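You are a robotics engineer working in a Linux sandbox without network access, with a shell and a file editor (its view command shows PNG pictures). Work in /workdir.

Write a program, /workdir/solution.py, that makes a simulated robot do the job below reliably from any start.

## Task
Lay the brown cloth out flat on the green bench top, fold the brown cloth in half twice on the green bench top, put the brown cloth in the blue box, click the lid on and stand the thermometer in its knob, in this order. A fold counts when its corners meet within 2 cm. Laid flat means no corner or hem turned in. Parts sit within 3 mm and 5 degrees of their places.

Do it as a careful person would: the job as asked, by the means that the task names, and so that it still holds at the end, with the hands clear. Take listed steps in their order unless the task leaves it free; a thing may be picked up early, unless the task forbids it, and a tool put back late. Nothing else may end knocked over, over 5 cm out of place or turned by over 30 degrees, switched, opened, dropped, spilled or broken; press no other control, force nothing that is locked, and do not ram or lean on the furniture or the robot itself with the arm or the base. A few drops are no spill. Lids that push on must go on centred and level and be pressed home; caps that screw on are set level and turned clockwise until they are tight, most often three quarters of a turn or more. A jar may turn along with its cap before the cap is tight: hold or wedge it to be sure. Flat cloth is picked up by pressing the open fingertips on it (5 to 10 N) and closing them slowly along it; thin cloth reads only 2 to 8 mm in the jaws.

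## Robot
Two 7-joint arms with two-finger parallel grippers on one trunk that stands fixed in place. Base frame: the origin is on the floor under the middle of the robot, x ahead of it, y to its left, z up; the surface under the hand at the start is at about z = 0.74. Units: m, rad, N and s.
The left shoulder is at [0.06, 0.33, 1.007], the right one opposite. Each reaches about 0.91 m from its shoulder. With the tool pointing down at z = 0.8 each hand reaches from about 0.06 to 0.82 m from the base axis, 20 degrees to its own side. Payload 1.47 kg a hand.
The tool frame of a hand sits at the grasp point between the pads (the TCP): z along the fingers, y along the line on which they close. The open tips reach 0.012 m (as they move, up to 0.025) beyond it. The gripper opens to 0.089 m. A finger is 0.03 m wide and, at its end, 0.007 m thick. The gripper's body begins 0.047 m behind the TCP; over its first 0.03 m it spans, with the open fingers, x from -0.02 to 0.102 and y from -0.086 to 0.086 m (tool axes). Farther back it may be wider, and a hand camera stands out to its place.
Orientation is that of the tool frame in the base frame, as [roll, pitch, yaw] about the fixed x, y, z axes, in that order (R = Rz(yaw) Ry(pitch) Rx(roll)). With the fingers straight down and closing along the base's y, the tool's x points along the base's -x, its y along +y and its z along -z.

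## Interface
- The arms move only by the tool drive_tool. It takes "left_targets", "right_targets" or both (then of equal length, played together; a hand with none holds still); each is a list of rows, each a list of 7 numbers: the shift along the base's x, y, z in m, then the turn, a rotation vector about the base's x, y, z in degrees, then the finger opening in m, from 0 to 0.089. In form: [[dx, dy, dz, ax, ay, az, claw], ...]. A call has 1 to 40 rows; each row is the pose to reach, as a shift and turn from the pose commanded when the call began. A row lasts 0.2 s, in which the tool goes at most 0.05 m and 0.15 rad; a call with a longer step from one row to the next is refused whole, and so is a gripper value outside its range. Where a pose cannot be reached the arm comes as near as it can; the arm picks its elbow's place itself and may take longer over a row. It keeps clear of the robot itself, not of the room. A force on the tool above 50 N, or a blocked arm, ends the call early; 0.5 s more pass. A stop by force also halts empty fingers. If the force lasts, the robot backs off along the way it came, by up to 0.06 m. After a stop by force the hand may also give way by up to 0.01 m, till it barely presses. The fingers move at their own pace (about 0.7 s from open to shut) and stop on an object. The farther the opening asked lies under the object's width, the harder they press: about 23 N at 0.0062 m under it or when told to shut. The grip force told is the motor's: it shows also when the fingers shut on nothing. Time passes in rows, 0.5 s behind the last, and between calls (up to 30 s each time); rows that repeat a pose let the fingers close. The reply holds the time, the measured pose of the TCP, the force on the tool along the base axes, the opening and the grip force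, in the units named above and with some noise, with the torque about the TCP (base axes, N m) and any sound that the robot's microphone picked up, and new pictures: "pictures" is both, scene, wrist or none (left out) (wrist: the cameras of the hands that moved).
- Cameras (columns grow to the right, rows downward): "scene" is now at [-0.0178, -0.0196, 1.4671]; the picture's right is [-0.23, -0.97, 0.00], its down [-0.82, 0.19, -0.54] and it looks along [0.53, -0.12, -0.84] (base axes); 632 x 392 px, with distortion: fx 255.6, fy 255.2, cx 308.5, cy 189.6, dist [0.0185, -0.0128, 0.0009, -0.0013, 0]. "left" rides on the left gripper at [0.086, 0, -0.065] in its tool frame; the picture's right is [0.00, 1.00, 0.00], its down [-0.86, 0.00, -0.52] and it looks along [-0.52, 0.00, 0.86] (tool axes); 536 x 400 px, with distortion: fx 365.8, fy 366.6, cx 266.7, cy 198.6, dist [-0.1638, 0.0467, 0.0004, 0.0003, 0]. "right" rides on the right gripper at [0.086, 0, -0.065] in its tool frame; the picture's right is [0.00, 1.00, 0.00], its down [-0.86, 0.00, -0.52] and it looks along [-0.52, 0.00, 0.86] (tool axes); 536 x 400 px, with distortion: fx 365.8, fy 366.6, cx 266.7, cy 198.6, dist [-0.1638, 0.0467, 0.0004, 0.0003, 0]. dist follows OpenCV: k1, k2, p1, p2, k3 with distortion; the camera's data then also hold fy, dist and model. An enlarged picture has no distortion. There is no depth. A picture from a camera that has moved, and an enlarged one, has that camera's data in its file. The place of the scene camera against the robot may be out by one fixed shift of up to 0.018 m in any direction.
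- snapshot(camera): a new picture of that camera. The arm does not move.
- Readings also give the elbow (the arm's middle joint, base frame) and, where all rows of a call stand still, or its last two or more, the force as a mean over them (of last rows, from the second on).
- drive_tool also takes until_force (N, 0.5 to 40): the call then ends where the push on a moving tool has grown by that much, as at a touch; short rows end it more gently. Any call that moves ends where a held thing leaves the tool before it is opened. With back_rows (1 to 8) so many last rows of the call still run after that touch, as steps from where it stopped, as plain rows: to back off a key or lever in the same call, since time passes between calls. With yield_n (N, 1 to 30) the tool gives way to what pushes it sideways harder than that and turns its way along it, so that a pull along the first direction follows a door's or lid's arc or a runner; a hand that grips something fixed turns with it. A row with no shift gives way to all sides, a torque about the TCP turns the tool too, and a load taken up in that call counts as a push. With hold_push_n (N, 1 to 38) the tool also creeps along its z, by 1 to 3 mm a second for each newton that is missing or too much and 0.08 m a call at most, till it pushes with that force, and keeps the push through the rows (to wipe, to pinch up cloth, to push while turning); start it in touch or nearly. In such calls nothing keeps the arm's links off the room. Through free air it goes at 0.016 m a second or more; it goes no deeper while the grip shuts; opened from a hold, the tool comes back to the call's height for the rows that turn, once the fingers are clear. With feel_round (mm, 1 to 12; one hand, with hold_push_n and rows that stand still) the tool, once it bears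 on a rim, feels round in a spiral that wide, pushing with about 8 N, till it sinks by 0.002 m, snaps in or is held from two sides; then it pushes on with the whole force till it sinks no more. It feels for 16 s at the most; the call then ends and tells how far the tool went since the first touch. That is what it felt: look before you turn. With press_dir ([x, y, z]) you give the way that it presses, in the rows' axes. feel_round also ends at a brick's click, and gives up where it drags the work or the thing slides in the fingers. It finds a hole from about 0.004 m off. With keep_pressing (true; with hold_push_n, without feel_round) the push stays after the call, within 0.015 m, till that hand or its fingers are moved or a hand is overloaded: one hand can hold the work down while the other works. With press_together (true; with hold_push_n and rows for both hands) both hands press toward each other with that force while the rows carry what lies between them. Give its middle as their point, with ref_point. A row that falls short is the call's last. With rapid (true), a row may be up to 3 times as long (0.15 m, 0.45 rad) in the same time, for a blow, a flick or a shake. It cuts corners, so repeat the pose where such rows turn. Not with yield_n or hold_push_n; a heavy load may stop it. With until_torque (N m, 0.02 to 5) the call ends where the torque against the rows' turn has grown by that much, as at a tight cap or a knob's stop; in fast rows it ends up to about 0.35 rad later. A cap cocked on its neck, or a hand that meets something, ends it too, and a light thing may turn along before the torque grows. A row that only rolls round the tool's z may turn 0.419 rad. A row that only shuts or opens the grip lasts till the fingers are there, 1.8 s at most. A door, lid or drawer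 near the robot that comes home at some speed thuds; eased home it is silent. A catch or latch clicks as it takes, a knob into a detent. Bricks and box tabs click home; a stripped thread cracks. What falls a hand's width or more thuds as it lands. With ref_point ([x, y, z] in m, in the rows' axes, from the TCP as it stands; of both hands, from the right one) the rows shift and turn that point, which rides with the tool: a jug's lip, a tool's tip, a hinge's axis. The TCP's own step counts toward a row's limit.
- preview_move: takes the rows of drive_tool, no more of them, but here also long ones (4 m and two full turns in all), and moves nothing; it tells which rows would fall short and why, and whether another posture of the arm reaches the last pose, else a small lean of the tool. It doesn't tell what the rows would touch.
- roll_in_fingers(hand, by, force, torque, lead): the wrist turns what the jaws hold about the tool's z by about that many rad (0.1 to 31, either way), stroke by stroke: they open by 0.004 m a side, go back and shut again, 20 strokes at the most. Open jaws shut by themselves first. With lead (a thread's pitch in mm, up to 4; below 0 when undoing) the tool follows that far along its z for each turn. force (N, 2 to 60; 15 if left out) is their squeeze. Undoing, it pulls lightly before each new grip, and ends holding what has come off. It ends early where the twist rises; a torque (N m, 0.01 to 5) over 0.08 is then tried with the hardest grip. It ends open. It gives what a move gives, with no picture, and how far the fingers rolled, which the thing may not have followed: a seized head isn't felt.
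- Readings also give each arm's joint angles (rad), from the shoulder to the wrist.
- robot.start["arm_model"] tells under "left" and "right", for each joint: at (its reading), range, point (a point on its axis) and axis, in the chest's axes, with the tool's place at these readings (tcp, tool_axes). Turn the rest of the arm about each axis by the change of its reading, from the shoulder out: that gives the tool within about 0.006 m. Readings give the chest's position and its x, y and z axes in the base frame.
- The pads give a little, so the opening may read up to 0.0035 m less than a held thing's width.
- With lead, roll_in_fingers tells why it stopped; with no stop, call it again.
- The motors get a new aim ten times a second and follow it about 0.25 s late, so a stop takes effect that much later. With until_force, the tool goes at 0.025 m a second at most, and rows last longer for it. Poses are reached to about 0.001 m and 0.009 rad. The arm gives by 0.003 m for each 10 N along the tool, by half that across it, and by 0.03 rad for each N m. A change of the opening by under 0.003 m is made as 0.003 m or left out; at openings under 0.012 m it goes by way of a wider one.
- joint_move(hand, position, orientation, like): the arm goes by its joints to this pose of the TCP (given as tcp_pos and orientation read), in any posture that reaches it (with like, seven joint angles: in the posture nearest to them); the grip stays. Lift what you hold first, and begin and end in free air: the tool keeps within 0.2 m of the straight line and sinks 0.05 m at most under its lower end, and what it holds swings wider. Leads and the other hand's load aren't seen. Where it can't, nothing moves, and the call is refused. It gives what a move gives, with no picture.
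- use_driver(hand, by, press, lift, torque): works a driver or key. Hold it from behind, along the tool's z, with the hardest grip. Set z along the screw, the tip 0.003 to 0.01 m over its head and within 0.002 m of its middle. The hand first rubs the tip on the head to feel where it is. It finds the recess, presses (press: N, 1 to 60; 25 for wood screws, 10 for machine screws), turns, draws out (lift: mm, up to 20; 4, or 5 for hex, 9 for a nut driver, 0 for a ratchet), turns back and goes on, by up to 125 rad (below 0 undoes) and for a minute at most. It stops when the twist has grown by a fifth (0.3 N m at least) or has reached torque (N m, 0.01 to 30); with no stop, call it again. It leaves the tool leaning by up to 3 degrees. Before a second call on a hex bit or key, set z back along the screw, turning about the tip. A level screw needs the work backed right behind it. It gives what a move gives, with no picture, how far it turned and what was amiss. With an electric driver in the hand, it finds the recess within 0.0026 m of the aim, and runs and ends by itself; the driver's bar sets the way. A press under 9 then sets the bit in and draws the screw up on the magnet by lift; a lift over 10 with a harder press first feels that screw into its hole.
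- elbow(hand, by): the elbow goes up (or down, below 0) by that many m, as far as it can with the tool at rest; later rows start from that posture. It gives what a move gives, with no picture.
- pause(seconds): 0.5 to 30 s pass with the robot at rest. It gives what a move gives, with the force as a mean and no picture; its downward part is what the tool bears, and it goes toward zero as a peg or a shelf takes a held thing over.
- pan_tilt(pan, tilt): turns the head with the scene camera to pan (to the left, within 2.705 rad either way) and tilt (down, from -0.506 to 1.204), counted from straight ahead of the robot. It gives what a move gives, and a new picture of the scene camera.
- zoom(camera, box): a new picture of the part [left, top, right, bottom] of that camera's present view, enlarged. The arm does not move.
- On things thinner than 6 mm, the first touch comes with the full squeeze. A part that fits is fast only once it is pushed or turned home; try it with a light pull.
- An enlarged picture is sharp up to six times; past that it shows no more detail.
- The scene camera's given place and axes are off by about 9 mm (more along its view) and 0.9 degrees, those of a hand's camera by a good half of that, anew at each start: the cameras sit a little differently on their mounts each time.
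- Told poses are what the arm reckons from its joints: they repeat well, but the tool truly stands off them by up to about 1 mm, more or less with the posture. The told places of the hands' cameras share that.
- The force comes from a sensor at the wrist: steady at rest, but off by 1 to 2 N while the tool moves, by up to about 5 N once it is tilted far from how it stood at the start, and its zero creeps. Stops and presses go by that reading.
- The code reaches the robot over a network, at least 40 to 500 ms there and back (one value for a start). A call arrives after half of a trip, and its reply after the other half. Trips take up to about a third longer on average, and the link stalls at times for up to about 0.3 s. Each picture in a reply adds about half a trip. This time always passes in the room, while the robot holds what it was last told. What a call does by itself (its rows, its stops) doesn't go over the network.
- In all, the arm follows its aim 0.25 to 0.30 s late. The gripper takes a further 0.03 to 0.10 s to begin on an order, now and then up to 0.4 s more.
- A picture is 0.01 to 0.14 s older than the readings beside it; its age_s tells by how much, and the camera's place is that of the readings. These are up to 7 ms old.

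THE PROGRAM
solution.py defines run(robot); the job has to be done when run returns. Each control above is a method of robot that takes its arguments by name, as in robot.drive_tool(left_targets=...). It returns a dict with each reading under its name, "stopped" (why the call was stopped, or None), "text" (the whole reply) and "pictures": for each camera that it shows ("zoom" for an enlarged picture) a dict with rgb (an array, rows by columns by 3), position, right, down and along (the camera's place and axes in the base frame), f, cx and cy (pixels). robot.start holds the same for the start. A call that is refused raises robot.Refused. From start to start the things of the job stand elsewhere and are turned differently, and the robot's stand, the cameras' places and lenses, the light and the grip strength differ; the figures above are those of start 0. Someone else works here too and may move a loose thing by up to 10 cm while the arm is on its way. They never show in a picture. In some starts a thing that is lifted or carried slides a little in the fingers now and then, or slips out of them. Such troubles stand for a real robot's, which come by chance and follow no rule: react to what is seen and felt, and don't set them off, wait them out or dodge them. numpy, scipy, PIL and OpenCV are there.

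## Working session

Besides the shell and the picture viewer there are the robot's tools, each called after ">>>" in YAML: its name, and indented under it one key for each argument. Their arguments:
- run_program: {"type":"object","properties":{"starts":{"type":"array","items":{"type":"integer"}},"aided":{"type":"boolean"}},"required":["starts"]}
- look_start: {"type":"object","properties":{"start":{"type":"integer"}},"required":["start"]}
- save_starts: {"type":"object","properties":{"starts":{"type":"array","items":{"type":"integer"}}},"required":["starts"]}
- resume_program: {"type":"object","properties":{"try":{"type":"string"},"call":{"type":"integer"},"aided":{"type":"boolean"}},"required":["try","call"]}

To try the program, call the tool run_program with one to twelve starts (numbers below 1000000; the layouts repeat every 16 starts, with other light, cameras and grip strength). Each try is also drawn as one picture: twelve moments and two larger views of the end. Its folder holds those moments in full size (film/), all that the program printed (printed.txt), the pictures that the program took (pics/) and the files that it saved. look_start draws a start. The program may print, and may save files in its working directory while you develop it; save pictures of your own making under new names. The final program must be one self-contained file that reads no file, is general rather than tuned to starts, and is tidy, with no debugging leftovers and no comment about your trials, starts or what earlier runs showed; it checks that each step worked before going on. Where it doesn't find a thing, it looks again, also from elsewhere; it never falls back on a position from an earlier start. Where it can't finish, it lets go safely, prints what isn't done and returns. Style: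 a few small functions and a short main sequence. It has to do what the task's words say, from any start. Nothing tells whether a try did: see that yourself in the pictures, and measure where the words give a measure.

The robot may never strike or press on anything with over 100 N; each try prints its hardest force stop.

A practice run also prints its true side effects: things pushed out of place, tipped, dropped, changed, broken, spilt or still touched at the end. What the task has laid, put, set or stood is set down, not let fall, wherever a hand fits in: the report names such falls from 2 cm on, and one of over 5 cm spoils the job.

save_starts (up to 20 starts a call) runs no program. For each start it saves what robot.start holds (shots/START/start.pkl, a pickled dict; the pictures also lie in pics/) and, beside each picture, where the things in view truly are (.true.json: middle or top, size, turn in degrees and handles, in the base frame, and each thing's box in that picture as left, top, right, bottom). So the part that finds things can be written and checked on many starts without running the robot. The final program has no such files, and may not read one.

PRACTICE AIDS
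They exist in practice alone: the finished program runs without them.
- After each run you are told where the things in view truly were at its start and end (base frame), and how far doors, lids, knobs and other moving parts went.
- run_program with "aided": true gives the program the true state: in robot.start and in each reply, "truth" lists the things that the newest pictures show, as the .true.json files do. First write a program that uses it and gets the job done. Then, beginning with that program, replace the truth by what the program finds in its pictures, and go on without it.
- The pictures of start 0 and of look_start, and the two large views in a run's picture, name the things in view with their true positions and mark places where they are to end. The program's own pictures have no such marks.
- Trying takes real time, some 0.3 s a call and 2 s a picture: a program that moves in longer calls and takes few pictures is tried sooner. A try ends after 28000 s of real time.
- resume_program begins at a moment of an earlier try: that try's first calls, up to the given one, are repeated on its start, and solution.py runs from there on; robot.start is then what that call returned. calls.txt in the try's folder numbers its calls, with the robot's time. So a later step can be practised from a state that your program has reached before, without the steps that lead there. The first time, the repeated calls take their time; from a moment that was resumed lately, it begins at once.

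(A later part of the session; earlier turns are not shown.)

```bash
cd /workdir && ls && ls dev && wc -l dev/*.py && cat mk.sh && cat dev/core.py
```

```text
crop.py
dev
lg.sh
mk.sh
mont.py
pics
runs
shots
solution.py
start0
tops.py
cloth.py
cloth_old.py
core.py
data16.pkl
dbg.py
e1.py
e10.py
e11.py
e2.py
e3.py
e4.py
e5.py
e6.py
e7.py
e8.py
e9.py
kin.py
lib0.py
lid.py
off.py
outline.py
survey.py
t_cal.py
t_cal2.py
t_tips.py
vision.py
  321 dev/cloth.py
  139 dev/cloth_old.py
  170 dev/core.py
   39 dev/dbg.py
   25 dev/e1.py
   12 dev/e10.py
    9 dev/e11.py
   30 dev/e2.py
   22 dev/e3.py
   33 dev/e4.py
   23 dev/e5.py
   27 dev/e6.py
   27 dev/e7.py
   20 dev/e8.py
   40 dev/e9.py
   33 dev/kin.py
   67 dev/lib0.py
   76 dev/lid.py
   18 dev/off.py
   79 dev/outline.py
  121 dev/survey.py
   29 dev/t_cal.py
   30 dev/t_cal2.py
   13 dev/t_tips.py
  106 dev/vision.py
 1509 total
#!/bin/bash
# mk.sh main [run-with-state]
cd /workdir; cat dev/core.py dev/dbg.py dev/vision.py dev/outline.py dev/survey.py dev/cloth.py $(ls dev/lid.py dev/thermo.py 2>/dev/null) dev/$1.py > solution.py
if [ -n "$2" ]; then python3 - "$2" <<'P'
import sys
st=[l[6:].strip() for l in open(f'/workdir/runs/{sys.argv[1]}/log.txt') if l.startswith('STATE')][-1]
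s=open('/workdir/solution.py').read().replace('__S__',st); open('/workdir/solution.py','w').write(s)
P
fi
python3 -c "import solution"; date
import itertools
import cv2
import numpy as np
from types import SimpleNamespace
from scipy.ndimage import gaussian_filter1d, maximum_filter1d
from scipy.optimize import least_squares
from scipy.spatial.transform import Rotation as Rot

BENCH = 0.74
SIDE = {"left": 1, "right": -1}          # the sign of y on each hand's own side
OPEN = 0.089
HOME_JOINTS = [0.6, -0.75, -0.6, 2.15, -0.4, 1.6, -1.5]
DOWN = Rot.from_euler("xyz", [np.pi, 0, np.pi])


class Failed(Exception):
    """A step could not be done."""


def unit(v):
    return np.asarray(v, float) / np.linalg.norm(v)


def heading(v):
    return np.degrees(np.arctan2(v[1], v[0]))


def direction(angle):
    return np.array([np.cos(np.radians(angle)), np.sin(np.radians(angle))])


def across(v):
    return np.array([-v[1], v[0]])


def wrapped(angle, period=360):
    return (angle + period / 2) % period - period / 2


def at(xy, z):
    return np.array([xy[0], xy[1], z], float)


# ------------------------------------------------------------------ motion

class Pose:
    """A hand's place, yaw (0: camera toward the robot), lean of the fingers (degrees along x, y) and opening."""

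    def __init__(self, pos, yaw, lean=(0, 0), grip=OPEN):
        self.pos, self.yaw, self.lean, self.grip = np.array(pos, float), yaw, np.array(lean, float), grip

    def but(self, **changes):
        return Pose(**{**vars(self), **changes})

    def moved(self, shift, **changes):
        return self.but(pos=self.pos + shift, **changes)

    def toward(self, other, part):
        return Pose(**{k: v + part * (vars(other)[k] - v) for k, v in vars(self).items()})

    @property
    def rot(self):
        swing = Rot.from_rotvec([self.lean[1], -self.lean[0], 0], degrees=True)
        return swing * Rot.from_euler("z", self.yaw, degrees=True) * DOWN

    def point(self, local):
        """Where a point given in the tool's axes is."""
        return self.pos + self.rot.apply(local)

    def placing(self, local, goal):
        """This pose shifted so that a point given in the tool's axes is at the goal."""
        return self.moved(goal - self.point(local))


def wrist_yaw(hand, yaw):
    """The same yaw, within the range through which this wrist turns freely."""
    middle = 150 * SIDE[hand]
    return wrapped(yaw - middle) + middle


def pose_of(hand, pos, rot, grip=OPEN):
    z = rot.apply([0, 0, 1])
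    lean = z[:2] / max(np.linalg.norm(z[:2]), 1e-9) * np.degrees(np.arctan2(np.linalg.norm(z[:2]), -z[2]))
    twist = Pose(pos, 0, lean).rot.inv() * rot
    return Pose(pos, wrist_yaw(hand, -np.degrees(twist.as_rotvec()[2])), lean, grip)


class Rig:
    """Moves the hands through absolute poses, takes pictures and keeps the newest readings."""

    def __init__(self, robot):
        self.robot, self.last = robot, robot.start
        self.grip = {hand: OPEN for hand in SIDE}
        self.mounts = {camera: np.zeros(6) for camera in ("left", "right", "scene")}

    def call(self, name, **args):
        self.last = {**self.last, **getattr(self.robot, name)(**args)}
        dbg_call(self, name, args)  #DBG
        return self.last

    def pose(self, hand):
        rot = Rot.from_euler("xyz", self.last[hand + "_orientation"])
        return pose_of(hand, self.last[hand + "_tcp_pos"], rot, self.grip[hand])

    def force(self, hand):
        return np.array(self.last[hand + "_contact_force"], float)

    def width(self, hand):
        return self.last[hand + "_grip_width"]

    def move(self, paths, step=0.04, turn=0.14, rest=0, **options):
        """Plays equally long lists of poses, one list for each hand; returns why it stopped, if it did."""
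        paths = {h: [self.pose(h)] + (p if isinstance(p, list) else [p]) for h, p in paths.items()}
        origin = {h: p[0] for h, p in paths.items()}
        rows = []
        for k in range(1, len(next(iter(paths.values())))):
            legs = {h: (p[k - 1], p[k]) for h, p in paths.items()}
            count = int(max(1 + max(np.linalg.norm(b.pos - a.pos) / step,
                                    np.radians(abs(b.yaw - a.yaw) + np.linalg.norm(b.lean - a.lean)) / turn)
                            for a, b in legs.values()))
            rows += [{h: a.toward(b, (i + 1) / count) for h, (a, b) in legs.items()} for i in range(count)]
        rows += rows[-1:] * rest
        for first in range(0, len(rows), 40):
            part = rows[first:first + 40]
            targets = {h + "_targets": [self.row(origin[h], r[h]) for r in part] for h in paths}
            origin = part[-1]
            self.grip.update({h: p.grip for h, p in origin.items()})
            if self.call("drive_tool", **targets, **options)["stopped"]:
                break
        return self.last["stopped"]

    @staticmethod
    def row(origin, pose):
        turn = (pose.rot * origin.rot.inv()).as_rotvec(degrees=True)
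        return [float(v) for v in (*(pose.pos - origin.pos), *turn, np.clip(pose.grip, 0, OPEN))]

    def home(self, hand):
        return Pose([0.35, 0.44 * SIDE[hand], 1.1], 90 * SIDE[hand])

    def reset_posture(self, hand):
        goal = self.home(hand)
        self.call("joint_move", hand=hand, position=goal.pos.tolist(),
                  orientation=goal.rot.as_euler("xyz").tolist(), like=HOME_JOINTS)

    def look(self, camera):
        return View(self.call("snapshot", camera=camera)["pictures"][camera], camera, self.mounts[camera])

    def zoom(self, view, points):
        """An enlarged picture of the part of a present view that shows these points."""
        pixels, size = view.pixels(points), view.rgb.shape[1::-1]
        low, high = np.clip(pixels.min(0), 0, np.subtract(size, 40)), np.clip(pixels.max(0), 40, size)
        picture = self.call("zoom", camera=view.camera, box=[int(v) for v in (*low, *high)])["pictures"]["zoom"]
        return View(picture, view.camera, self.mounts[view.camera])

    def go(self, paths, **options):
        """A move that has to arrive."""
        if self.move(paths, **options):
            raise Failed("a move was cut short: " + self.last["stopped"])
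        for hand, path in paths.items():
            if np.linalg.norm(self.pose(hand).pos - (path[-1] if isinstance(path, list) else path).pos) > 0.018:
                raise Failed("the %s hand fell short of its aim" % hand)

    def park(self, *hands):
        """Raises the hands and takes them out of the scene camera's view, in their home posture."""
        now = {h: self.pose(h) for h in hands or SIDE}
        self.move({h: [p.but(pos=at(p.pos, max(p.pos[2], 0.93))), self.home(h)] for h, p in now.items()}, step=0.048)
        for hand in now:
            if np.abs(np.subtract(self.last[hand + "_joint angles"], HOME_JOINTS)).max() > 0.6:
                self.reset_posture(hand)
```

```bash
cd /workdir && cat dev/cloth.py && cat dev/e11.py dev/e10.py dev/e9.py
```

```text
# ------------------------------------------------------------------ handling the cloth

CLOTH = 0.32
TIP = 0.025            # how far nearly shut fingertips reach beyond the TCP
HEAP = 0.55 * CLOTH ** 2    # under this area the cloth is a heap


def see_cloth(rig, world):
    """The cloth's shape in an enlarged scene picture."""
    scene = rig.look("scene")
    found = blobs(scene.mask("brown") & grown(scene.region([at(p, BENCH) for p in world.bench]), 8), 100)
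    if not found:
        raise Failed("the cloth is not in view")
    points = scene.on_plane(found[0], BENCH)
    view = rig.zoom(scene, [at(p, BENCH) for d in range(0, 360, 90) for p in points + 0.025 * direction(d)])
    cloth = shape_of(view, cloth_outline(view))
    dbg_cloth(); dbg_save("cloth", (view, cloth.line, TRUTH.get("brown cloth")))  #DBG
    dbg("   SEEN sides", cloth.sides, "blunt", cloth.blunt, "ragged %.4f area %.3f" % (cloth.ragged, cloth.area / CLOTH ** 2))  #DBG
    return cloth


def footprint(pose):
    """The hand and its camera, seen from above, as points round their outline."""
    half = 0.048 + pose.grip / 2
    shape = [(-0.04, -0.03), (-0.02, -half), (0.02, -half), (0.112, -0.025), (0.112, 0.025), (0.02, half),
             (-0.02, half), (-0.04, 0.03)]
    return pose.rot.apply([(x, y, -0.07) for x, y in shape])[:, :2] + pose.pos[:2]


def gap(a, b):
    """The distance between two convex outlines; below zero where they overlap."""
    ways = np.array([direction(d) for d in range(0, 360, 5)]).T
    return ((a @ ways).min(0) - (b @ ways).max(0)).max()


def stretch_of(hand, point):
    return np.linalg.norm(point[:2] - [0.06, 0.33 * SIDE[hand]])


def nip(point, closing, jaw=0.036, turn=0.0, slide=(0, 0)):
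    """A pinch: where, along which line, how wide, how the hand is to turn later, and how it slides as it shuts."""
    return SimpleNamespace(point=point, closing=closing, jaw=jaw, turn=turn, slide=np.array(slide, float),
                           aside=np.zeros(3), pose=None)


def scoop(edge, inward, bite, turn=0.0):
    """A pinch that takes all layers: one finger holds them down, the other pushes their edge toward it."""
    jaw = bite + 0.012
    return nip(edge + (bite - jaw / 2) * inward, inward, jaw, turn, jaw / 2 * inward)


def aim(world, nips):
    """Gives each pinch its pose, turned off its line no more than clearance needs; returns a cost."""
    box = square(world.box, BOX_SIDE, 0)[:, :2]
    options = []
    for hand, n in nips.items():
        options.append([])
        for off, flip in itertools.product((0, 15, -15, 30, -30, 45, -45, 90), (90, -90)):
            pose = Pose(at(n.point, BENCH + TIP), wrist_yaw(hand, heading(n.closing) + flip + off), grip=n.jaw)
            twist = max(abs(yaw - 150 * SIDE[hand]) for yaw in (pose.yaw, pose.yaw + n.turn))
            cost = abs(off) / 45 + abs(pose.yaw + n.turn - 90 * SIDE[hand]) / 400 + max(0, twist - 160) / 5
            room = min(gap(footprint(p), box) for p in (pose, pose.moved(n.aside)))
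            options[-1].append((cost + 200 * max(0, 0.012 - room), pose, footprint(pose.moved(n.aside))))

    def total(choice):
        near = gap(choice[0][2], choice[1][2]) if len(choice) > 1 else 1
        return sum(c[0] for c in choice) + 200 * max(0, 0.012 - near)

    best = min(itertools.product(*options), key=total)
    for n, (_, pose, _) in zip(nips.values(), best):
        n.pose = pose
    return total(best)


def press(rig, strokes, force):
    """Keeps the fingertips pressed down while each hand goes through its (x shift, y shift, opening) rows."""
    rig.call("drive_tool", hold_push_n=force, press_dir=[0, 0, -1],
             pictures="wrist" if P.get("pics") else "none",  #DBG
             **{h + "_targets": [[float(x), float(y), 0, 0, 0, 0, float(g)] for x, y, g in rows]
                for h, rows in strokes.items()})
    rig.grip.update({h: rows[-1][2] for h, rows in strokes.items()})


def holds_cloth(rig, hand):
    return rig.width(hand) > 0.0013


def above(hand, pose):
    """The pose from which the hand comes down to this one."""
    pos = at(pose.pos, 0.92)
    return pose.but(pos=pos, lean=max(pose.lean, reach_lean(hand, pos), key=np.linalg.norm))


def hover(rig, nips):
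    rig.go({h: [above(h, n.pose), n.pose.moved([0, 0, 0.04])] for h, n in nips.items()})


def pinch(rig, nips, lift=0.02):
    """Presses the open fingertips on the cloth, closes them along it and lifts; tries again where nothing stays."""
    for force, wider in ((8, 0), (10, 0.008), (10, 0.016)):
        rig.go({h: [n.pose.moved([0, 0, dz], grip=n.jaw + wider) for dz in (0.025, 0.005)] for h, n in nips.items()},
               step=0.012)
        press(rig, {h: [(0, 0, n.jaw + wider)] * 7 for h, n in nips.items()}, force)
        count = 14 if any(n.slide.any() for n in nips.values()) else 7
        press(rig, {h: [(*(k * n.slide), (1 - k) * (n.jaw + wider)) for k in np.r_[1:count + 1, count] / count]
                    for h, n in nips.items()}, force)
        rig.move({h: rig.pose(h).moved([0, 0, lift]) for h in nips}, step=0.012, rest=1,
                 pictures="wrist" if P.get("pics") else "none",  #DBG
                 )
        nips = {h: n for h, n in nips.items() if not holds_cloth(rig, h)}
        if not nips:
            return
    raise Failed("the fingers do not catch the cloth")


class Hang:
    """The cloth hanging from the hands that have pinched it; it is moved by the middle between their fingertips."""

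    def __init__(self, rig, nips, turn=0.0):
        self.rig, self.nips, self.turn = rig, nips, turn
        self.yaws = {h: rig.pose(h).yaw for h in nips}
        self.middle = np.mean(self.tips(), axis=0)
        self.sides = {h: heading(tip - self.middle) for h, tip in zip(nips, self.tips())}
        self.half = max(np.linalg.norm(self.tips()[0] - self.middle) - 0.002, 0)

    def tips(self):
        return [self.rig.pose(h).point([0, 0, TIP])[:2] for h in self.nips]

    def poses(self, xy, z, part=1.0, trail=(0, 0)):
        """The hands' poses with this part of the turn made, the fingers leaning by at least `trail`."""
        poses = {}
        for hand, n in self.nips.items():
            tip = at(xy + self.half * direction(self.sides[hand] + part * self.turn), z)
            lean = reach_lean(hand, tip + [0, 0, TIP])
            if np.any(trail):
                lean = lean + trail * max(0, 1 - lean @ trail / (trail @ trail))
            poses[hand] = Pose(tip, self.yaws[hand] + part * n.turn, lean, 0.0).placing([0, 0, TIP], tip)
        return poses

    def through(self, *steps, **options):
        """Moves through these steps; tells whether every hand still holds the cloth."""
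        poses = [self.poses(*step) for step in steps]
        self.rig.go({h: [p[h] for p in poses] for h in self.nips}, **options,
                    pictures="both" if P.get("pics") else "none",  #DBG
                    )
        return all(holds_cloth(self.rig, h) for h in self.nips)

    def lift(self, goal, z):
        return self.through((self.middle, z - 0.04, 0), *[(self.middle + k * (goal - self.middle), z, k)
                                                          for k in (0.25, 0.5, 0.75, 1)], step=0.025, rest=2)

    def tauten(self, xy, z, most):
        self.half += most + 0.002
        self.rig.move(self.poses(xy, z), step=0.005, until_force=2.5)
        self.half = np.linalg.norm(np.subtract(*self.tips())) / 2 - 0.002
        dbg("half", self.half)  #DBG

    def lay(self, start, end, length, floor=BENCH, lean=0):
        """Lets the lower edge touch at `start`, drags it a little and lays the rest down toward `end`."""
        way, drag = unit(end - start), np.linalg.norm(end - start) - length
        return self.through((start + way * 0.01, floor + length - 0.015),
                            (start + way * max(drag - 0.02, 0.02), floor + length - 0.025),
                            (end - way * 0.03, floor + 0.022, 1, -lean * way), (end, floor + 0.008, 1, -lean * way), step=0.02)


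def hang_and_lay(rig, nips, turn, end, way, length, drag=0.04, lean=0, widest=0.008):
    """Lifts the pinched cloth till it hangs, turns it, and lays it along `way` with the held edge ending at `end`."""
    hang, top = Hang(rig, nips, turn), BENCH + length + 0.02
    while drag > 0.03 and any(stretch_of(h, p.pos) > 0.755 for h, p in hang.poses(end - way * (length + drag), top).items()):
        drag -= 0.01
    start = end - way * (length + drag)
    if hang.lift(start, top):
        hang.tauten(start, top, widest)
    else: dbg("LOST")  #DBG
    hang.lay(start, end, length, lean=lean)


def smooth_out(rig, strokes):
    """Opens the fingers while they press lightly and draw along {hand: (shift, opening)}, then lifts them."""
    press(rig, {h: [(0, 0, 0)] * 3 + [(*(k * shift), min(1, 0.3 + k) * jaw) for k in np.arange(1, 9) / 8]
                for h, (shift, jaw) in strokes.items()}, 3)
    rig.go({h: rig.pose(h).moved([0, 0, 0.06]) for h in strokes}, step=0.02)


def slip_off(rig, shifts):
    """Opens the fingers a little and draws them off the standing crease, so that it falls their way."""
    poses = {h: rig.pose(h).but(grip=0.018) for h in shifts}
    rig.go(poses, rest=2,
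           pictures="wrist" if P.get("pics") else "none",  #DBG
           )
    rig.go({h: [p.moved(at(shifts[h], 0.004)), p.moved(at(shifts[h], 0.06))] for h, p in poses.items()}, step=0.012)


# ------------------------------------------------------------------ spreading and folding

def end_nip(cloth, tip, sense):
    """The pinch across the hem that leaves the tip in this sense; it keeps off a free corner, which would crease."""
    point = lambda k: cloth.line[(tip.index + sense * k) % len(cloth.line)]
    k = ((16, 20) if cloth.area < HEAP else (P["clean"], P["doubt"]))[int(tip.doubt > 1.0)]
    hem = unit(point(k + 10) - point(k - 10))
    return nip(point(k) + 0.014 * sense * across(hem), hem, 0.04, slide=0.02 * hem)


def hem_cost(cloth, a, b):
    """How unlike the two ends of one hem these tips look."""
    line = cloth.line
    between = np.arange(a.index, a.index + (b.index - a.index) % len(line)) % len(line)
    length, chord = len(between) * SPACING, np.linalg.norm(a.pos - b.pos)
    doubt = min(a.doubt, 1.8) + min(b.doubt, 1.8)
    if length > 0.45:
        return np.inf
    if cloth.area > HEAP:
        return doubt + 30 * max(abs(chord - CLOTH) - 0.008, 0) + 5 * (length - chord)
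    hull = cv2.convexHull(np.float32(line))
    notch = max(cv2.pointPolygonTest(hull, (float(x), float(y)), True) for x, y in line[between])
    return doubt + abs(length - 0.29) * 8 + 60 * notch + 6 * cloth.rough[between].mean()


def hem_plans(world, cloth, avoid):
    """Ways to take the cloth by both ends of one hem, as (cost, pinches, turn, way), the likeliest first."""
    plans = []
    for a, b in itertools.permutations(tips(cloth.line, cloth.rough), 2):
        cost = hem_cost(cloth, a, b) + sum(0.3 for t in (a, b) for p in avoid if np.linalg.norm(t.pos - p) < 0.06)
        ends = end_nip(cloth, a, 1), end_nip(cloth, b, -1)
        span = ends[0].point - ends[1].point
        if cost == np.inf or np.linalg.norm(span) < 0.08:
            continue
        for hands, way in ((("left", "right"), -1), (("right", "left"), 1)):
            nips = {h: SimpleNamespace(**vars(n)) for h, n in zip(hands, ends)}
            turn = wrapped(90 - heading(nips["left"].point - nips["right"].point))
            for h, n in nips.items():
                n.turn = turn + wrapped(-90 * SIDE[h] - heading(n.closing) - turn)
            if np.linalg.norm(span) < 0.175:
                first = int(b.doubt < a.doubt)
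                nips[hands[first]].aside = at((0.2 * unit(span) - span) * (1 - 2 * first), 0.02)
            reach = max(stretch_of(h, n.point) for h, n in nips.items())
            if abs(turn) < 115 and reach < 0.72:
                plans.append((cost + reach + abs(turn) / 300, nips, turn, np.array([way, 0.0])))
    plans = [(cost + aim(world, nips), nips, *rest) for cost, nips, *rest in sorted(plans, key=lambda p: p[0])[:6]]
    return sorted(plans, key=lambda p: p[0])


def lies_flat(cloth):
    return (cloth.sides.min() > CLOTH - 0.012 and np.ptp(cloth.sides) < 0.012 and cloth.blunt.max() < 0.007
            and cloth.ragged < 0.007)


def spread_once(rig, world, cloth, avoid):
    """Hangs the cloth from a hem and lays it out; gives the places where the hands let go."""
    plans = hem_plans(world, cloth, avoid)
    dbg("plans", [(round(c, 2), n["left"].point, n["right"].point, int(t), w[0]) for c, n, t, w in plans[:3]])  #DBG
    if not plans:
        raise Failed("no hem of the cloth can be reached")
    _, nips, turn, way = plans[0]
    for group in [{h: n} for h, n in nips.items() if n.aside.any()] + [{h: n for h, n in nips.items() if not n.aside.any()}]:
        hover(rig, group)
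        pinch(rig, group)
        for hand, n in group.items():
            if n.aside.any():
                rig.go({hand: rig.pose(hand).moved(n.aside)}, step=0.02)
    half = np.linalg.norm((rig.pose("left").pos - rig.pose("right").pos)[:2]) / 2
    hang_and_lay(rig, nips, turn, world.cloth_place + way * 0.135, way, 0.3, P["drag"], widest=max(0.148 - half, 0.003))
    smooth_out(rig, {h: (0.01 * way + [0, 0.018 * SIDE[h]], n.jaw) for h, n in nips.items()})
    return [rig.pose(h).pos[:2] for h in SIDE]


def side_middles(cloth, toward):
    """The middles of the cloth's side that faces this way, and of the opposite one."""
    middles = (cloth.corners + np.roll(cloth.corners, -1, 0)) / 2
    first = np.argmax((middles - cloth.middle) @ toward / np.linalg.norm(middles - cloth.middle, axis=1))
    return middles[first], middles[first - 2]


def first_fold(rig, world, cloth):
    """Lifts the cloth by its middle line, so that the halves hang together, and lays them down."""
    left, right = side_middles(cloth, [0, 1])
    bar, way = unit(left - right), direction(120)
    turn = wrapped(30 - heading(bar))
    nips = {"left": nip(left - 0.016 * bar, across(bar), 0.036, turn),
            "right": nip(right + 0.016 * bar, across(bar), 0.036, turn)}
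    aim(world, nips)
    hover(rig, nips)
    pinch(rig, nips)
    hang_and_lay(rig, nips, turn, world.cloth_place + way * 0.055, way, 0.15, lean=25)
    slip_off(rig, {h: 0.035 * way for h in SIDE})


def second_fold(rig, world, cloth):
    """The same across the first fold; one corner of the right fingertips takes the lower layer where it shows."""
    crease, hems = side_middles(cloth, direction(120))
    bar, way = unit(crease - hems), np.array([-1.0, 0])
    turn = wrapped(90 - heading(bar))
    nips = {"left": nip(crease - 0.013 * bar, across(bar), 0.04, turn), "right": nip(hems, across(bar), 0.04, turn)}
    nips["left"].pose = Pose(at(nips["left"].point, BENCH + TIP), wrist_yaw("left", heading(bar) + 180), grip=0.04)
    nips["right"].pose = Pose([0, 0, 0], wrist_yaw("right", heading(bar)), P["tilt"] * bar, 0.04).placing(
        [0.015, 0, TIP], at(hems + P["inset"] * bar, BENCH))
    hover(rig, nips)
    if P.get("pics"): rig.look("right")  #DBG
    pinch(rig, nips)
    hang_and_lay(rig, nips, turn, world.cloth_place + way * 0.05, way, 0.15, lean=25, widest=0.004)
    slip_off(rig, {h: 0.035 * way for h in SIDE})


def box_cloth(rig, world, cloth):
    """Takes the folded cloth by its second crease and lays it in the box."""
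    crease, hems = side_middles(cloth, [-1, 0])
    inward, way = unit(hems - crease), direction(wrapped(world.box[2], 90) - 90)
    crease = crease + P["along"] * across(inward)
    nips = {"right": scoop(crease, inward, P["bite4"], wrapped(heading(-way) - heading(inward)))}
    aim(world, nips)
    n = nips["right"]
    n.pose = n.pose.but(lean=P["tilt4"] * inward).placing([0, 0, TIP], at(n.point, BENCH + n.jaw / 2 * np.radians(P["tilt4"])))
    hover(rig, nips)
    pinch(rig, nips)
    hang, middle, floor = Hang(rig, nips), world.box[:2] + P["along"] * across(-way), BENCH + BOX_FILL
    length = 0.165 - P["bite4"] / 2
    hang.lift(middle - way * 0.03, BENCH + BOX_RIM + length + 0.04)
    hang.through((middle - way * 0.03, floor + length + 0.02), (middle - way * 0.09, floor + length + 0.015), step=0.02)
    hang.lay(middle - way * 0.09, middle + way * (length - 0.078), length, floor + 0.004)
    slip_off(rig, {"right": 0.008 * way})


P=dict(tilt=12,inset=0.001,bite4=0.024,tilt4=6,along=0.0,pics=True,clean=19,doubt=13,drag=0.10)
def run(robot):
    rig,world=dbg_resume(robot,__S__)
    cloth=see_cloth(rig,world)
    box_cloth(rig,world,cloth); rig.move({'right':rig.pose('right').but(pos=[0.45,-0.5,1.0])},step=0.048)
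    cloth=see_cloth(rig,world)
    print('real',_time.time()-_T0)


P=dict(strip=0.009,tilt=12,inset=0.001,bite4=0.04,pics=True,clean=19,doubt=13,drag=0.10)
def run(robot):
    rig,world=dbg_resume(robot,__S__)
    cloth=see_cloth(rig,world)
    for step in (first_fold,second_fold,box_cloth):
        step(rig,world,cloth); rig.park()
        cloth=see_cloth(rig,world)
        c=np.array(TRUTH['brown cloth']['own_corners'])
        if step!=first_fold and max(np.linalg.norm(a-b) for a in c for b in c)>0.035: break
    print('real',_time.time()-_T0)


P=dict(shift=0.012,bite=0.026,bite4=0.026,pics=False,clean=19,doubt=13,drag=0.10)
def iron(rig,strokes):
    poses={h:Pose(at(c-0.04*o,BENCH+TIP+0.005),wrist_yaw(h,wrapped(heading(o)+90-90*SIDE[h],180)+90*SIDE[h]),grip=0.0) for h,(c,o) in strokes.items()}
    rig.go({h:[above(h,p),p.moved([0,0,0.03])] for h,p in poses.items()})
    rig.go({h:[p,p.moved(at(0.03*strokes[h][1],-0.001))] for h,p in poses.items()},step=0.01)
    press(rig,{h:[(0,0,0)]*8 for h in poses},10)
    rig.go({h:rig.pose(h).moved([0,0,0.05]) for h in poses})
def resumed(robot):
    P['pics']=True
    rig,world=dbg_resume(robot,__S__)
    cloth=see_cloth(rig,world)
    for near in (1,0):
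        cs=sorted(sorted(cloth.corners,key=lambda c:c[0]*(1 if near else -1))[:2],key=lambda c:-c[1])
        iron(rig,{h:(c,unit(c-cloth.middle)) for h,c in zip(SIDE,cs)})
    rig.park(); cloth=see_cloth(rig,world)
    for step in (first_fold,second_fold,box_cloth):
        step(rig,world,cloth); rig.park()
        cloth=see_cloth(rig,world)
def run(robot):
    if robot.start['time_s']>0:
        resumed(robot); print('real',_T0,_time.time()); return
    rig=Rig(robot); dbg_truth(robot.start)
    for h in SIDE: rig.reset_posture(h)
    world=survey(rig)
    world.cloth_place=np.array([max(0.35,world.bench[:,0].min()+0.035)+0.16, world.box[1]+0.111+0.09+0.16])
    rig.park()
    clear_lid(rig,world)
    dbg_state(rig,world)
    avoid=[]
    for k in range(4):
        cloth=see_cloth(rig,world)
        if lies_flat(cloth) or k==3: break
        try:
            avoid=spread_once(rig,world,cloth,avoid)
        except Failed as e:
            dbg('FAILED',e); rig.move({h:rig.pose(h).but(grip=0.03) for h in SIDE},rest=2)
        rig.park()
    print('real',_T0,_time.time())
```

```bash
cd /workdir && cat dev/vision.py dev/outline.py dev/dbg.py
```

```text
# ------------------------------------------------------------------ pictures

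class View:
    """A picture with its camera; `mount` (shift, then turn, in camera axes) corrects the camera's told place."""

    def __init__(self, picture, camera, mount=np.zeros(6)):
        self.camera, self.rgb = camera, np.asarray(picture["rgb"])
        self.told = np.array(picture["position"], float), Rot.from_matrix(
            np.column_stack([picture[k] for k in ("right", "down", "along")])).as_matrix()
        f = picture["f"]
        self.lens = np.array([[f, 0, picture["cx"]], [0, picture.get("fy", f), picture["cy"]], [0, 0, 1.0]])
        self.dist = np.array(picture.get("dist", np.zeros(5)), float)
        self.correct(mount)
        smooth = cv2.GaussianBlur(self.rgb.astype(np.float32), (0, 0), 0.9) + 4
        red, blue = np.log(smooth[..., 0] / smooth[..., 1]), np.log(smooth[..., 2] / smooth[..., 1])
        greenish = (red < -0.1) & (blue < 0.02) & (red + blue < -0.25) & (smooth[..., 1] > 40)
        bench = np.median(smooth[greenish], axis=0) if greenish.mean() > 0.01 else np.array([105, 137, 118.0])
        self.red, self.blue = red - np.log(bench[0] / bench[1]), blue - np.log(bench[2] / bench[1])
        self.bright = smooth[..., 1] / bench[1]

    def correct(self, mount):
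        pos, axes = self.told
        self.pos, self.axes = pos + axes @ mount[:3], axes @ Rot.from_rotvec(mount[3:]).as_matrix()

    def mask(self, colour):
        red, blue, bright = self.red, self.blue, self.bright
        return {"green": (abs(red) < 0.12) & (abs(blue) < 0.16) & (bright > 0.3),
                "blue": (blue > 0.3) & (blue - red > 0.3),
                "brown": (red > 0.22) & (red - blue > 0.3) & (bright > 0.1),
                "white": (red > 0.12) & (abs(red - blue - 0.1) < 0.22) & (bright > 1.0)}[colour]

    def flat(self, pixels):
        """Pixels as points of the undistorted picture plane at distance 1."""
        pixels = np.asarray(pixels, float).reshape(-1, 1, 2)
        return cv2.undistortPointsIter(pixels, self.lens, self.dist, None, None, (3, 20, 1e-8)).reshape(-1, 2)

    def project(self, points):
        local = (np.atleast_2d(points) - self.pos) @ self.axes
        return local[:, :2] / local[:, 2:]

    def pixels(self, points):
        rays = np.column_stack([self.project(points), np.ones(len(np.atleast_2d(points)))])
        return cv2.projectPoints(rays, np.zeros(3), np.zeros(3), self.lens, self.dist)[0].reshape(-1, 2)

    def on_plane(self, pixels, z):
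        """Where the rays through these pixels meet the level plane at height z, as x and y."""
        flat = self.flat(pixels)
        rays = np.column_stack([flat, np.ones(len(flat))]) @ self.axes.T
        return (self.pos + rays * ((z - self.pos[2]) / np.minimum(rays[:, 2:], -1e-3)))[:, :2]

    def region(self, points):
        """The mask of the pixels that the hull of these points covers."""
        mask = np.zeros(self.rgb.shape[:2], np.uint8)
        cv2.fillConvexPoly(mask, cv2.convexHull(np.clip(self.pixels(points), -5e3, 5e3).astype(np.int32)), 1)
        return mask > 0


def grown(mask, by):
    kernel = cv2.getStructuringElement(cv2.MORPH_ELLIPSE, (2 * abs(by) + 1,) * 2)
    return (cv2.dilate if by > 0 else cv2.erode)(mask.astype(np.uint8), kernel) > 0


def blobs(mask, least=20):
    """The outer contours of a mask, the largest first."""
    found = cv2.findContours(mask.astype(np.uint8), cv2.RETR_EXTERNAL, cv2.CHAIN_APPROX_NONE)[0]
    return [c[:, 0] for c in sorted(found, key=cv2.contourArea, reverse=True) if cv2.contourArea(c) >= least]


def sharpen(view, contour, weights):
    """Moves contour points along their normals to where the weighted colour falls off outward."""
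    tangent = (np.roll(contour, -4, 0) - np.roll(contour, 4, 0)).astype(float)
    outward = tangent[:, ::-1] * [1, -1] / np.maximum(np.linalg.norm(tangent, axis=1, keepdims=True), 1e-6)
    outward *= np.sign(cv2.contourArea(contour, oriented=True))
    steps = np.arange(-3, 3.6, 0.5)
    where = (contour[:, None] + outward[:, None] * steps[:, None]).astype(np.float32)
    channel = cv2.GaussianBlur(view.rgb.astype(np.float32) @ np.float32(weights), (0, 0), 0.7)
    fall = np.maximum(-np.diff(cv2.remap(channel, where[..., 0], where[..., 1], cv2.INTER_LINEAR)), 0) ** 3 + 1e-6
    return contour + outward * (fall @ (steps[1:] - 0.25) / fall.sum(1))[:, None]


def edge_points(view, colour, weights, around):
    """Sub-pixel points where the largest blob of this colour, within the given points' hull, meets the bench."""
    found = blobs(grown(grown(view.mask(colour) & view.region(around), 2), -2), 100)
    if not found:
        raise Failed("nothing %s where it was expected" % colour)
    contour, (rows, columns) = found[0], view.rgb.shape[:2]
    keep = grown(grown(view.mask("green"), -2), 7)[contour[:, 1], contour[:, 0]]
    keep &= (contour.min(1) > 4) & (contour[:, 0] < columns - 5) & (contour[:, 1] < rows - 5)
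    return view.flat(sharpen(view, contour, weights)[keep][::3])


def square(place, side, *heights):
    """The corners of a square at place (x, y, yaw in degrees), at each of these heights."""
    corners = [place[:2] + side / np.sqrt(2) * direction(place[2] + 45 + 90 * k) for k in range(4)]
    return np.array([at(c, z) for z in heights for c in corners])


def outside(view, points, solid):
    """How far, in pixels, picture-plane points lie outside the silhouette of a convex solid."""
    shown = view.project(solid)
    hull = shown[cv2.convexHull(shown.astype(np.float32), returnPoints=False)[:, 0]]
    normals = (np.roll(hull, -1, 0) - hull)[:, ::-1] * [1, -1]
    normals /= np.maximum(np.linalg.norm(normals, axis=1, keepdims=True), 1e-12)
    return (points @ normals.T - (hull * normals).sum(1)).max(1) * view.lens[0, 0]


# ------------------------------------------------------------------ the cloth's outline

SPACING = 0.002


def cloth_outline(view):
    """The cloth's outline on the bench, counter-clockwise, a point every SPACING; None if it isn't in view."""
    found = blobs(grown(grown(view.mask("brown"), 2), -2), 300)
    if not found:
        return None
    line = view.on_plane(sharpen(view, found[0], (1, -1, 0)), BENCH + 0.002)
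    line = gaussian_filter1d(line, 1.5, axis=0, mode="wrap")
    if cv2.contourArea(np.float32(line), oriented=True) < 0:
        line = line[::-1]
    line = np.vstack([line, line[:1]])
    run = np.r_[0, np.cumsum(np.linalg.norm(np.diff(line, axis=0), axis=1))]
    return np.column_stack([np.interp(np.arange(0, run[-1], SPACING), run, c) for c in line.T])


def bend(line, span):
    """The left turn, in degrees, between the chords to `span` points behind and ahead."""
    behind, ahead = line - np.roll(line, span, 0), np.roll(line, -span, 0) - line
    return wrapped(heading(ahead.T) - heading(behind.T))


def roughness(view, line):
    """For each outline point, how strongly the shading changes just inside it: about 0 on flat cloth, 1 on folds."""
    shade = np.log(cv2.GaussianBlur(view.rgb[..., 0].astype(np.float32), (0, 0), 1.5) + 4)
    scale = view.lens[0, 0] / np.linalg.norm(view.pos - at(line.mean(0), BENCH)) / 1000
    creases = np.hypot(*np.gradient(shade)) * scale * grown(view.mask("brown"), -4)
    chord = np.roll(line, -5, 0) - np.roll(line, 5, 0)
    inward = across(chord.T).T / np.maximum(np.linalg.norm(chord, axis=1, keepdims=True), 1e-6)
    samples = []
    for depth in np.arange(0.004, 0.026, 0.002):
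        where = view.pixels(np.column_stack([line + depth * inward, np.full(len(line), BENCH)])).astype(np.float32)
        samples.append(cv2.remap(creases.astype(np.float32), where[None, :, 0], where[None, :, 1], cv2.INTER_LINEAR)[0])
    return np.minimum(gaussian_filter1d(np.max(samples, axis=0), 3, mode="wrap") / 0.08, 1)


def tips(line, rough):
    """The outline's outward tips, each with its two edges' directions and how unlike a free corner it looks."""
    turning = bend(line, 8)
    found = []
    for i in np.flatnonzero((turning > 30) & (turning == maximum_filter1d(turning, 17, mode="wrap"))):
        point = lambda k: line[(i + k) % len(line)]
        ahead, behind = unit(point(14) - point(3)), unit(point(-14) - point(-3))
        angle = np.degrees(np.arccos(ahead @ behind))
        crooked = sum(np.degrees(np.arccos(np.clip(unit(point(24 * s) - point(13 * s)) @ e, -1, 1)))
                      for s, e in ((1, ahead), (-1, behind)))
        doubt = abs(angle - 90) / 45 + min(crooked, 60) / 120 + 1.5 * rough[np.arange(i - 15, i + 16) % len(line)].mean()
        found.append(SimpleNamespace(index=i, pos=point(0), ahead=ahead, behind=behind, doubt=doubt))
    return found


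def quadrangle(line):
    """The four-sided figure that the outline's straight stretches make, counter-clockwise."""
    rough = cv2.boxPoints(cv2.minAreaRect(np.float32(line))).astype(float)
    rough = rough[np.argsort(heading((rough - rough.mean(0)).T))]
    sides = []
    for a, b in zip(rough, np.roll(rough, -1, 0)):
        along, inward = (line - a) @ (b - a) / np.sum((b - a) ** 2), (line - a) @ across(unit(b - a))
        near = line[(abs(along - 0.5) < 0.42) & (inward < 0.04)]
        if len(near) < 10:
            return rough
        fit = cv2.fitLine(np.float32(near * 1000), cv2.DIST_HUBER, 1.5, 0.01, 0.01)[:, 0]
        sides.append(np.r_[across(fit[:2]), across(fit[:2]) @ fit[2:] / 1000])
    pairs = np.stack([np.roll(sides, 1, 0), sides], 1)
    return np.linalg.solve(pairs[..., :2], pairs[..., 2:])[..., 0]


def shape_of(view, line):
    """The cloth as it lies: its outline, the fitted corners, and how well it fills that figure."""
    corners = quadrangle(line)
    sides = np.linalg.norm(np.roll(corners, -1, 0) - corners, axis=1)
    off = np.array([cv2.pointPolygonTest(np.float32(corners), (float(x), float(y)), True) for x, y in line])
    blunt = np.array([np.linalg.norm(line - c, axis=1).min() for c in corners])
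    return SimpleNamespace(rough=roughness(view, line), line=line, corners=corners, sides=sides, middle=corners.mean(0), blunt=blunt,
                           ragged=np.abs(off).max(), area=cv2.contourArea(np.float32(line)))

# ---- debug
import time as _time, pickle as _pickle
_T0=_time.time(); TRUTH={}; _N=[0]
np.set_printoptions(precision=4,suppress=True,linewidth=200)
def dbg(*a):
    with open('log.txt','a') as f: print(*a,file=f)
def dbg_truth(r):
    for t in r.get('truth',[]) or []:
        if 'centre' in t or t['name'] not in TRUTH: TRUTH[t['name']]=t
def dbg_call(s,name,args):
    r=s.last; dbg_truth(r)
    import sys
    f=sys._getframe(2); names=[]
    while f and len(names)<3 and f.f_code.co_name!='run':
        if f.f_code.co_name not in('move','call'): names.append(f.f_code.co_name)
        f=f.f_back
    o=f"[{s.robot._n}] {'<'.join(names)} {name if name!='drive_tool' else ''} t={r['time_s']:.1f}"
    for h in('left','right'):
        if h+'_targets' in args or args.get('hand')==h:
            p=s.pose(h)
            o+=f" | {h[0]} {r[h+'_tcp_pos']} y{p.yaw:.0f} l{np.round(p.lean).astype(int).tolist()} F{r[h+'_contact_force']} w{r[h+'_grip_width']}"+(f" q{np.round(r[h+'_joint angles'],1).tolist()}" if 'park' in names or 'reach' in (r['stopped'] or '') else '')
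    extra=[l.replace("the force on the tool changed by as much as was asked; the commanded pose now lies on the row's line, as far along as the tool got","FORCE").replace("out of reach, approached as far as the arm can","SHORT").replace("; it has an f, cx and cy of its own","")[:260] for l in r['text'].split('\n') if not l.startswith(('left_','right_','time_s','chest','head pan','left joints','right joints'))]
    dbg(o,*extra)
def dbg_save(name,obj):
    _N[0]+=1
    obj=[dict(rgb=o.rgb,told=o.told,lens=o.lens,dist=o.dist,pos=o.pos,axes=o.axes,camera=o.camera) if type(o).__name__=='View' else o for o in obj]
    with open(f'{_N[0]:03d}_{name}.pkl','wb') as f: _pickle.dump(obj,f)
def dbg_cloth(tag=''):
    c=TRUTH.get('brown cloth')
    if c: dbg('   TRUE cloth',tag,c['own_corners'],c['lies_open'],c['top_z'])

def dbg_state(rig,world):
    dbg('STATE',repr({'world':{k:np.asarray(v).tolist() for k,v in vars(world).items()},'mounts':{k:v.tolist() for k,v in rig.mounts.items()}}))
def dbg_resume(robot,S):
    rig=Rig(robot); dbg_truth(robot.start); rig.mounts={k:np.array(v) for k,v in S['mounts'].items()}
    for h in SIDE:
        rig.grip[h]=0.0 if robot.start[h+'_gripper_force']>5 else min(OPEN,robot.start[h+'_grip_width'])
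    return rig,SimpleNamespace(**{k:np.array(v) for k,v in S['world'].items()})
```

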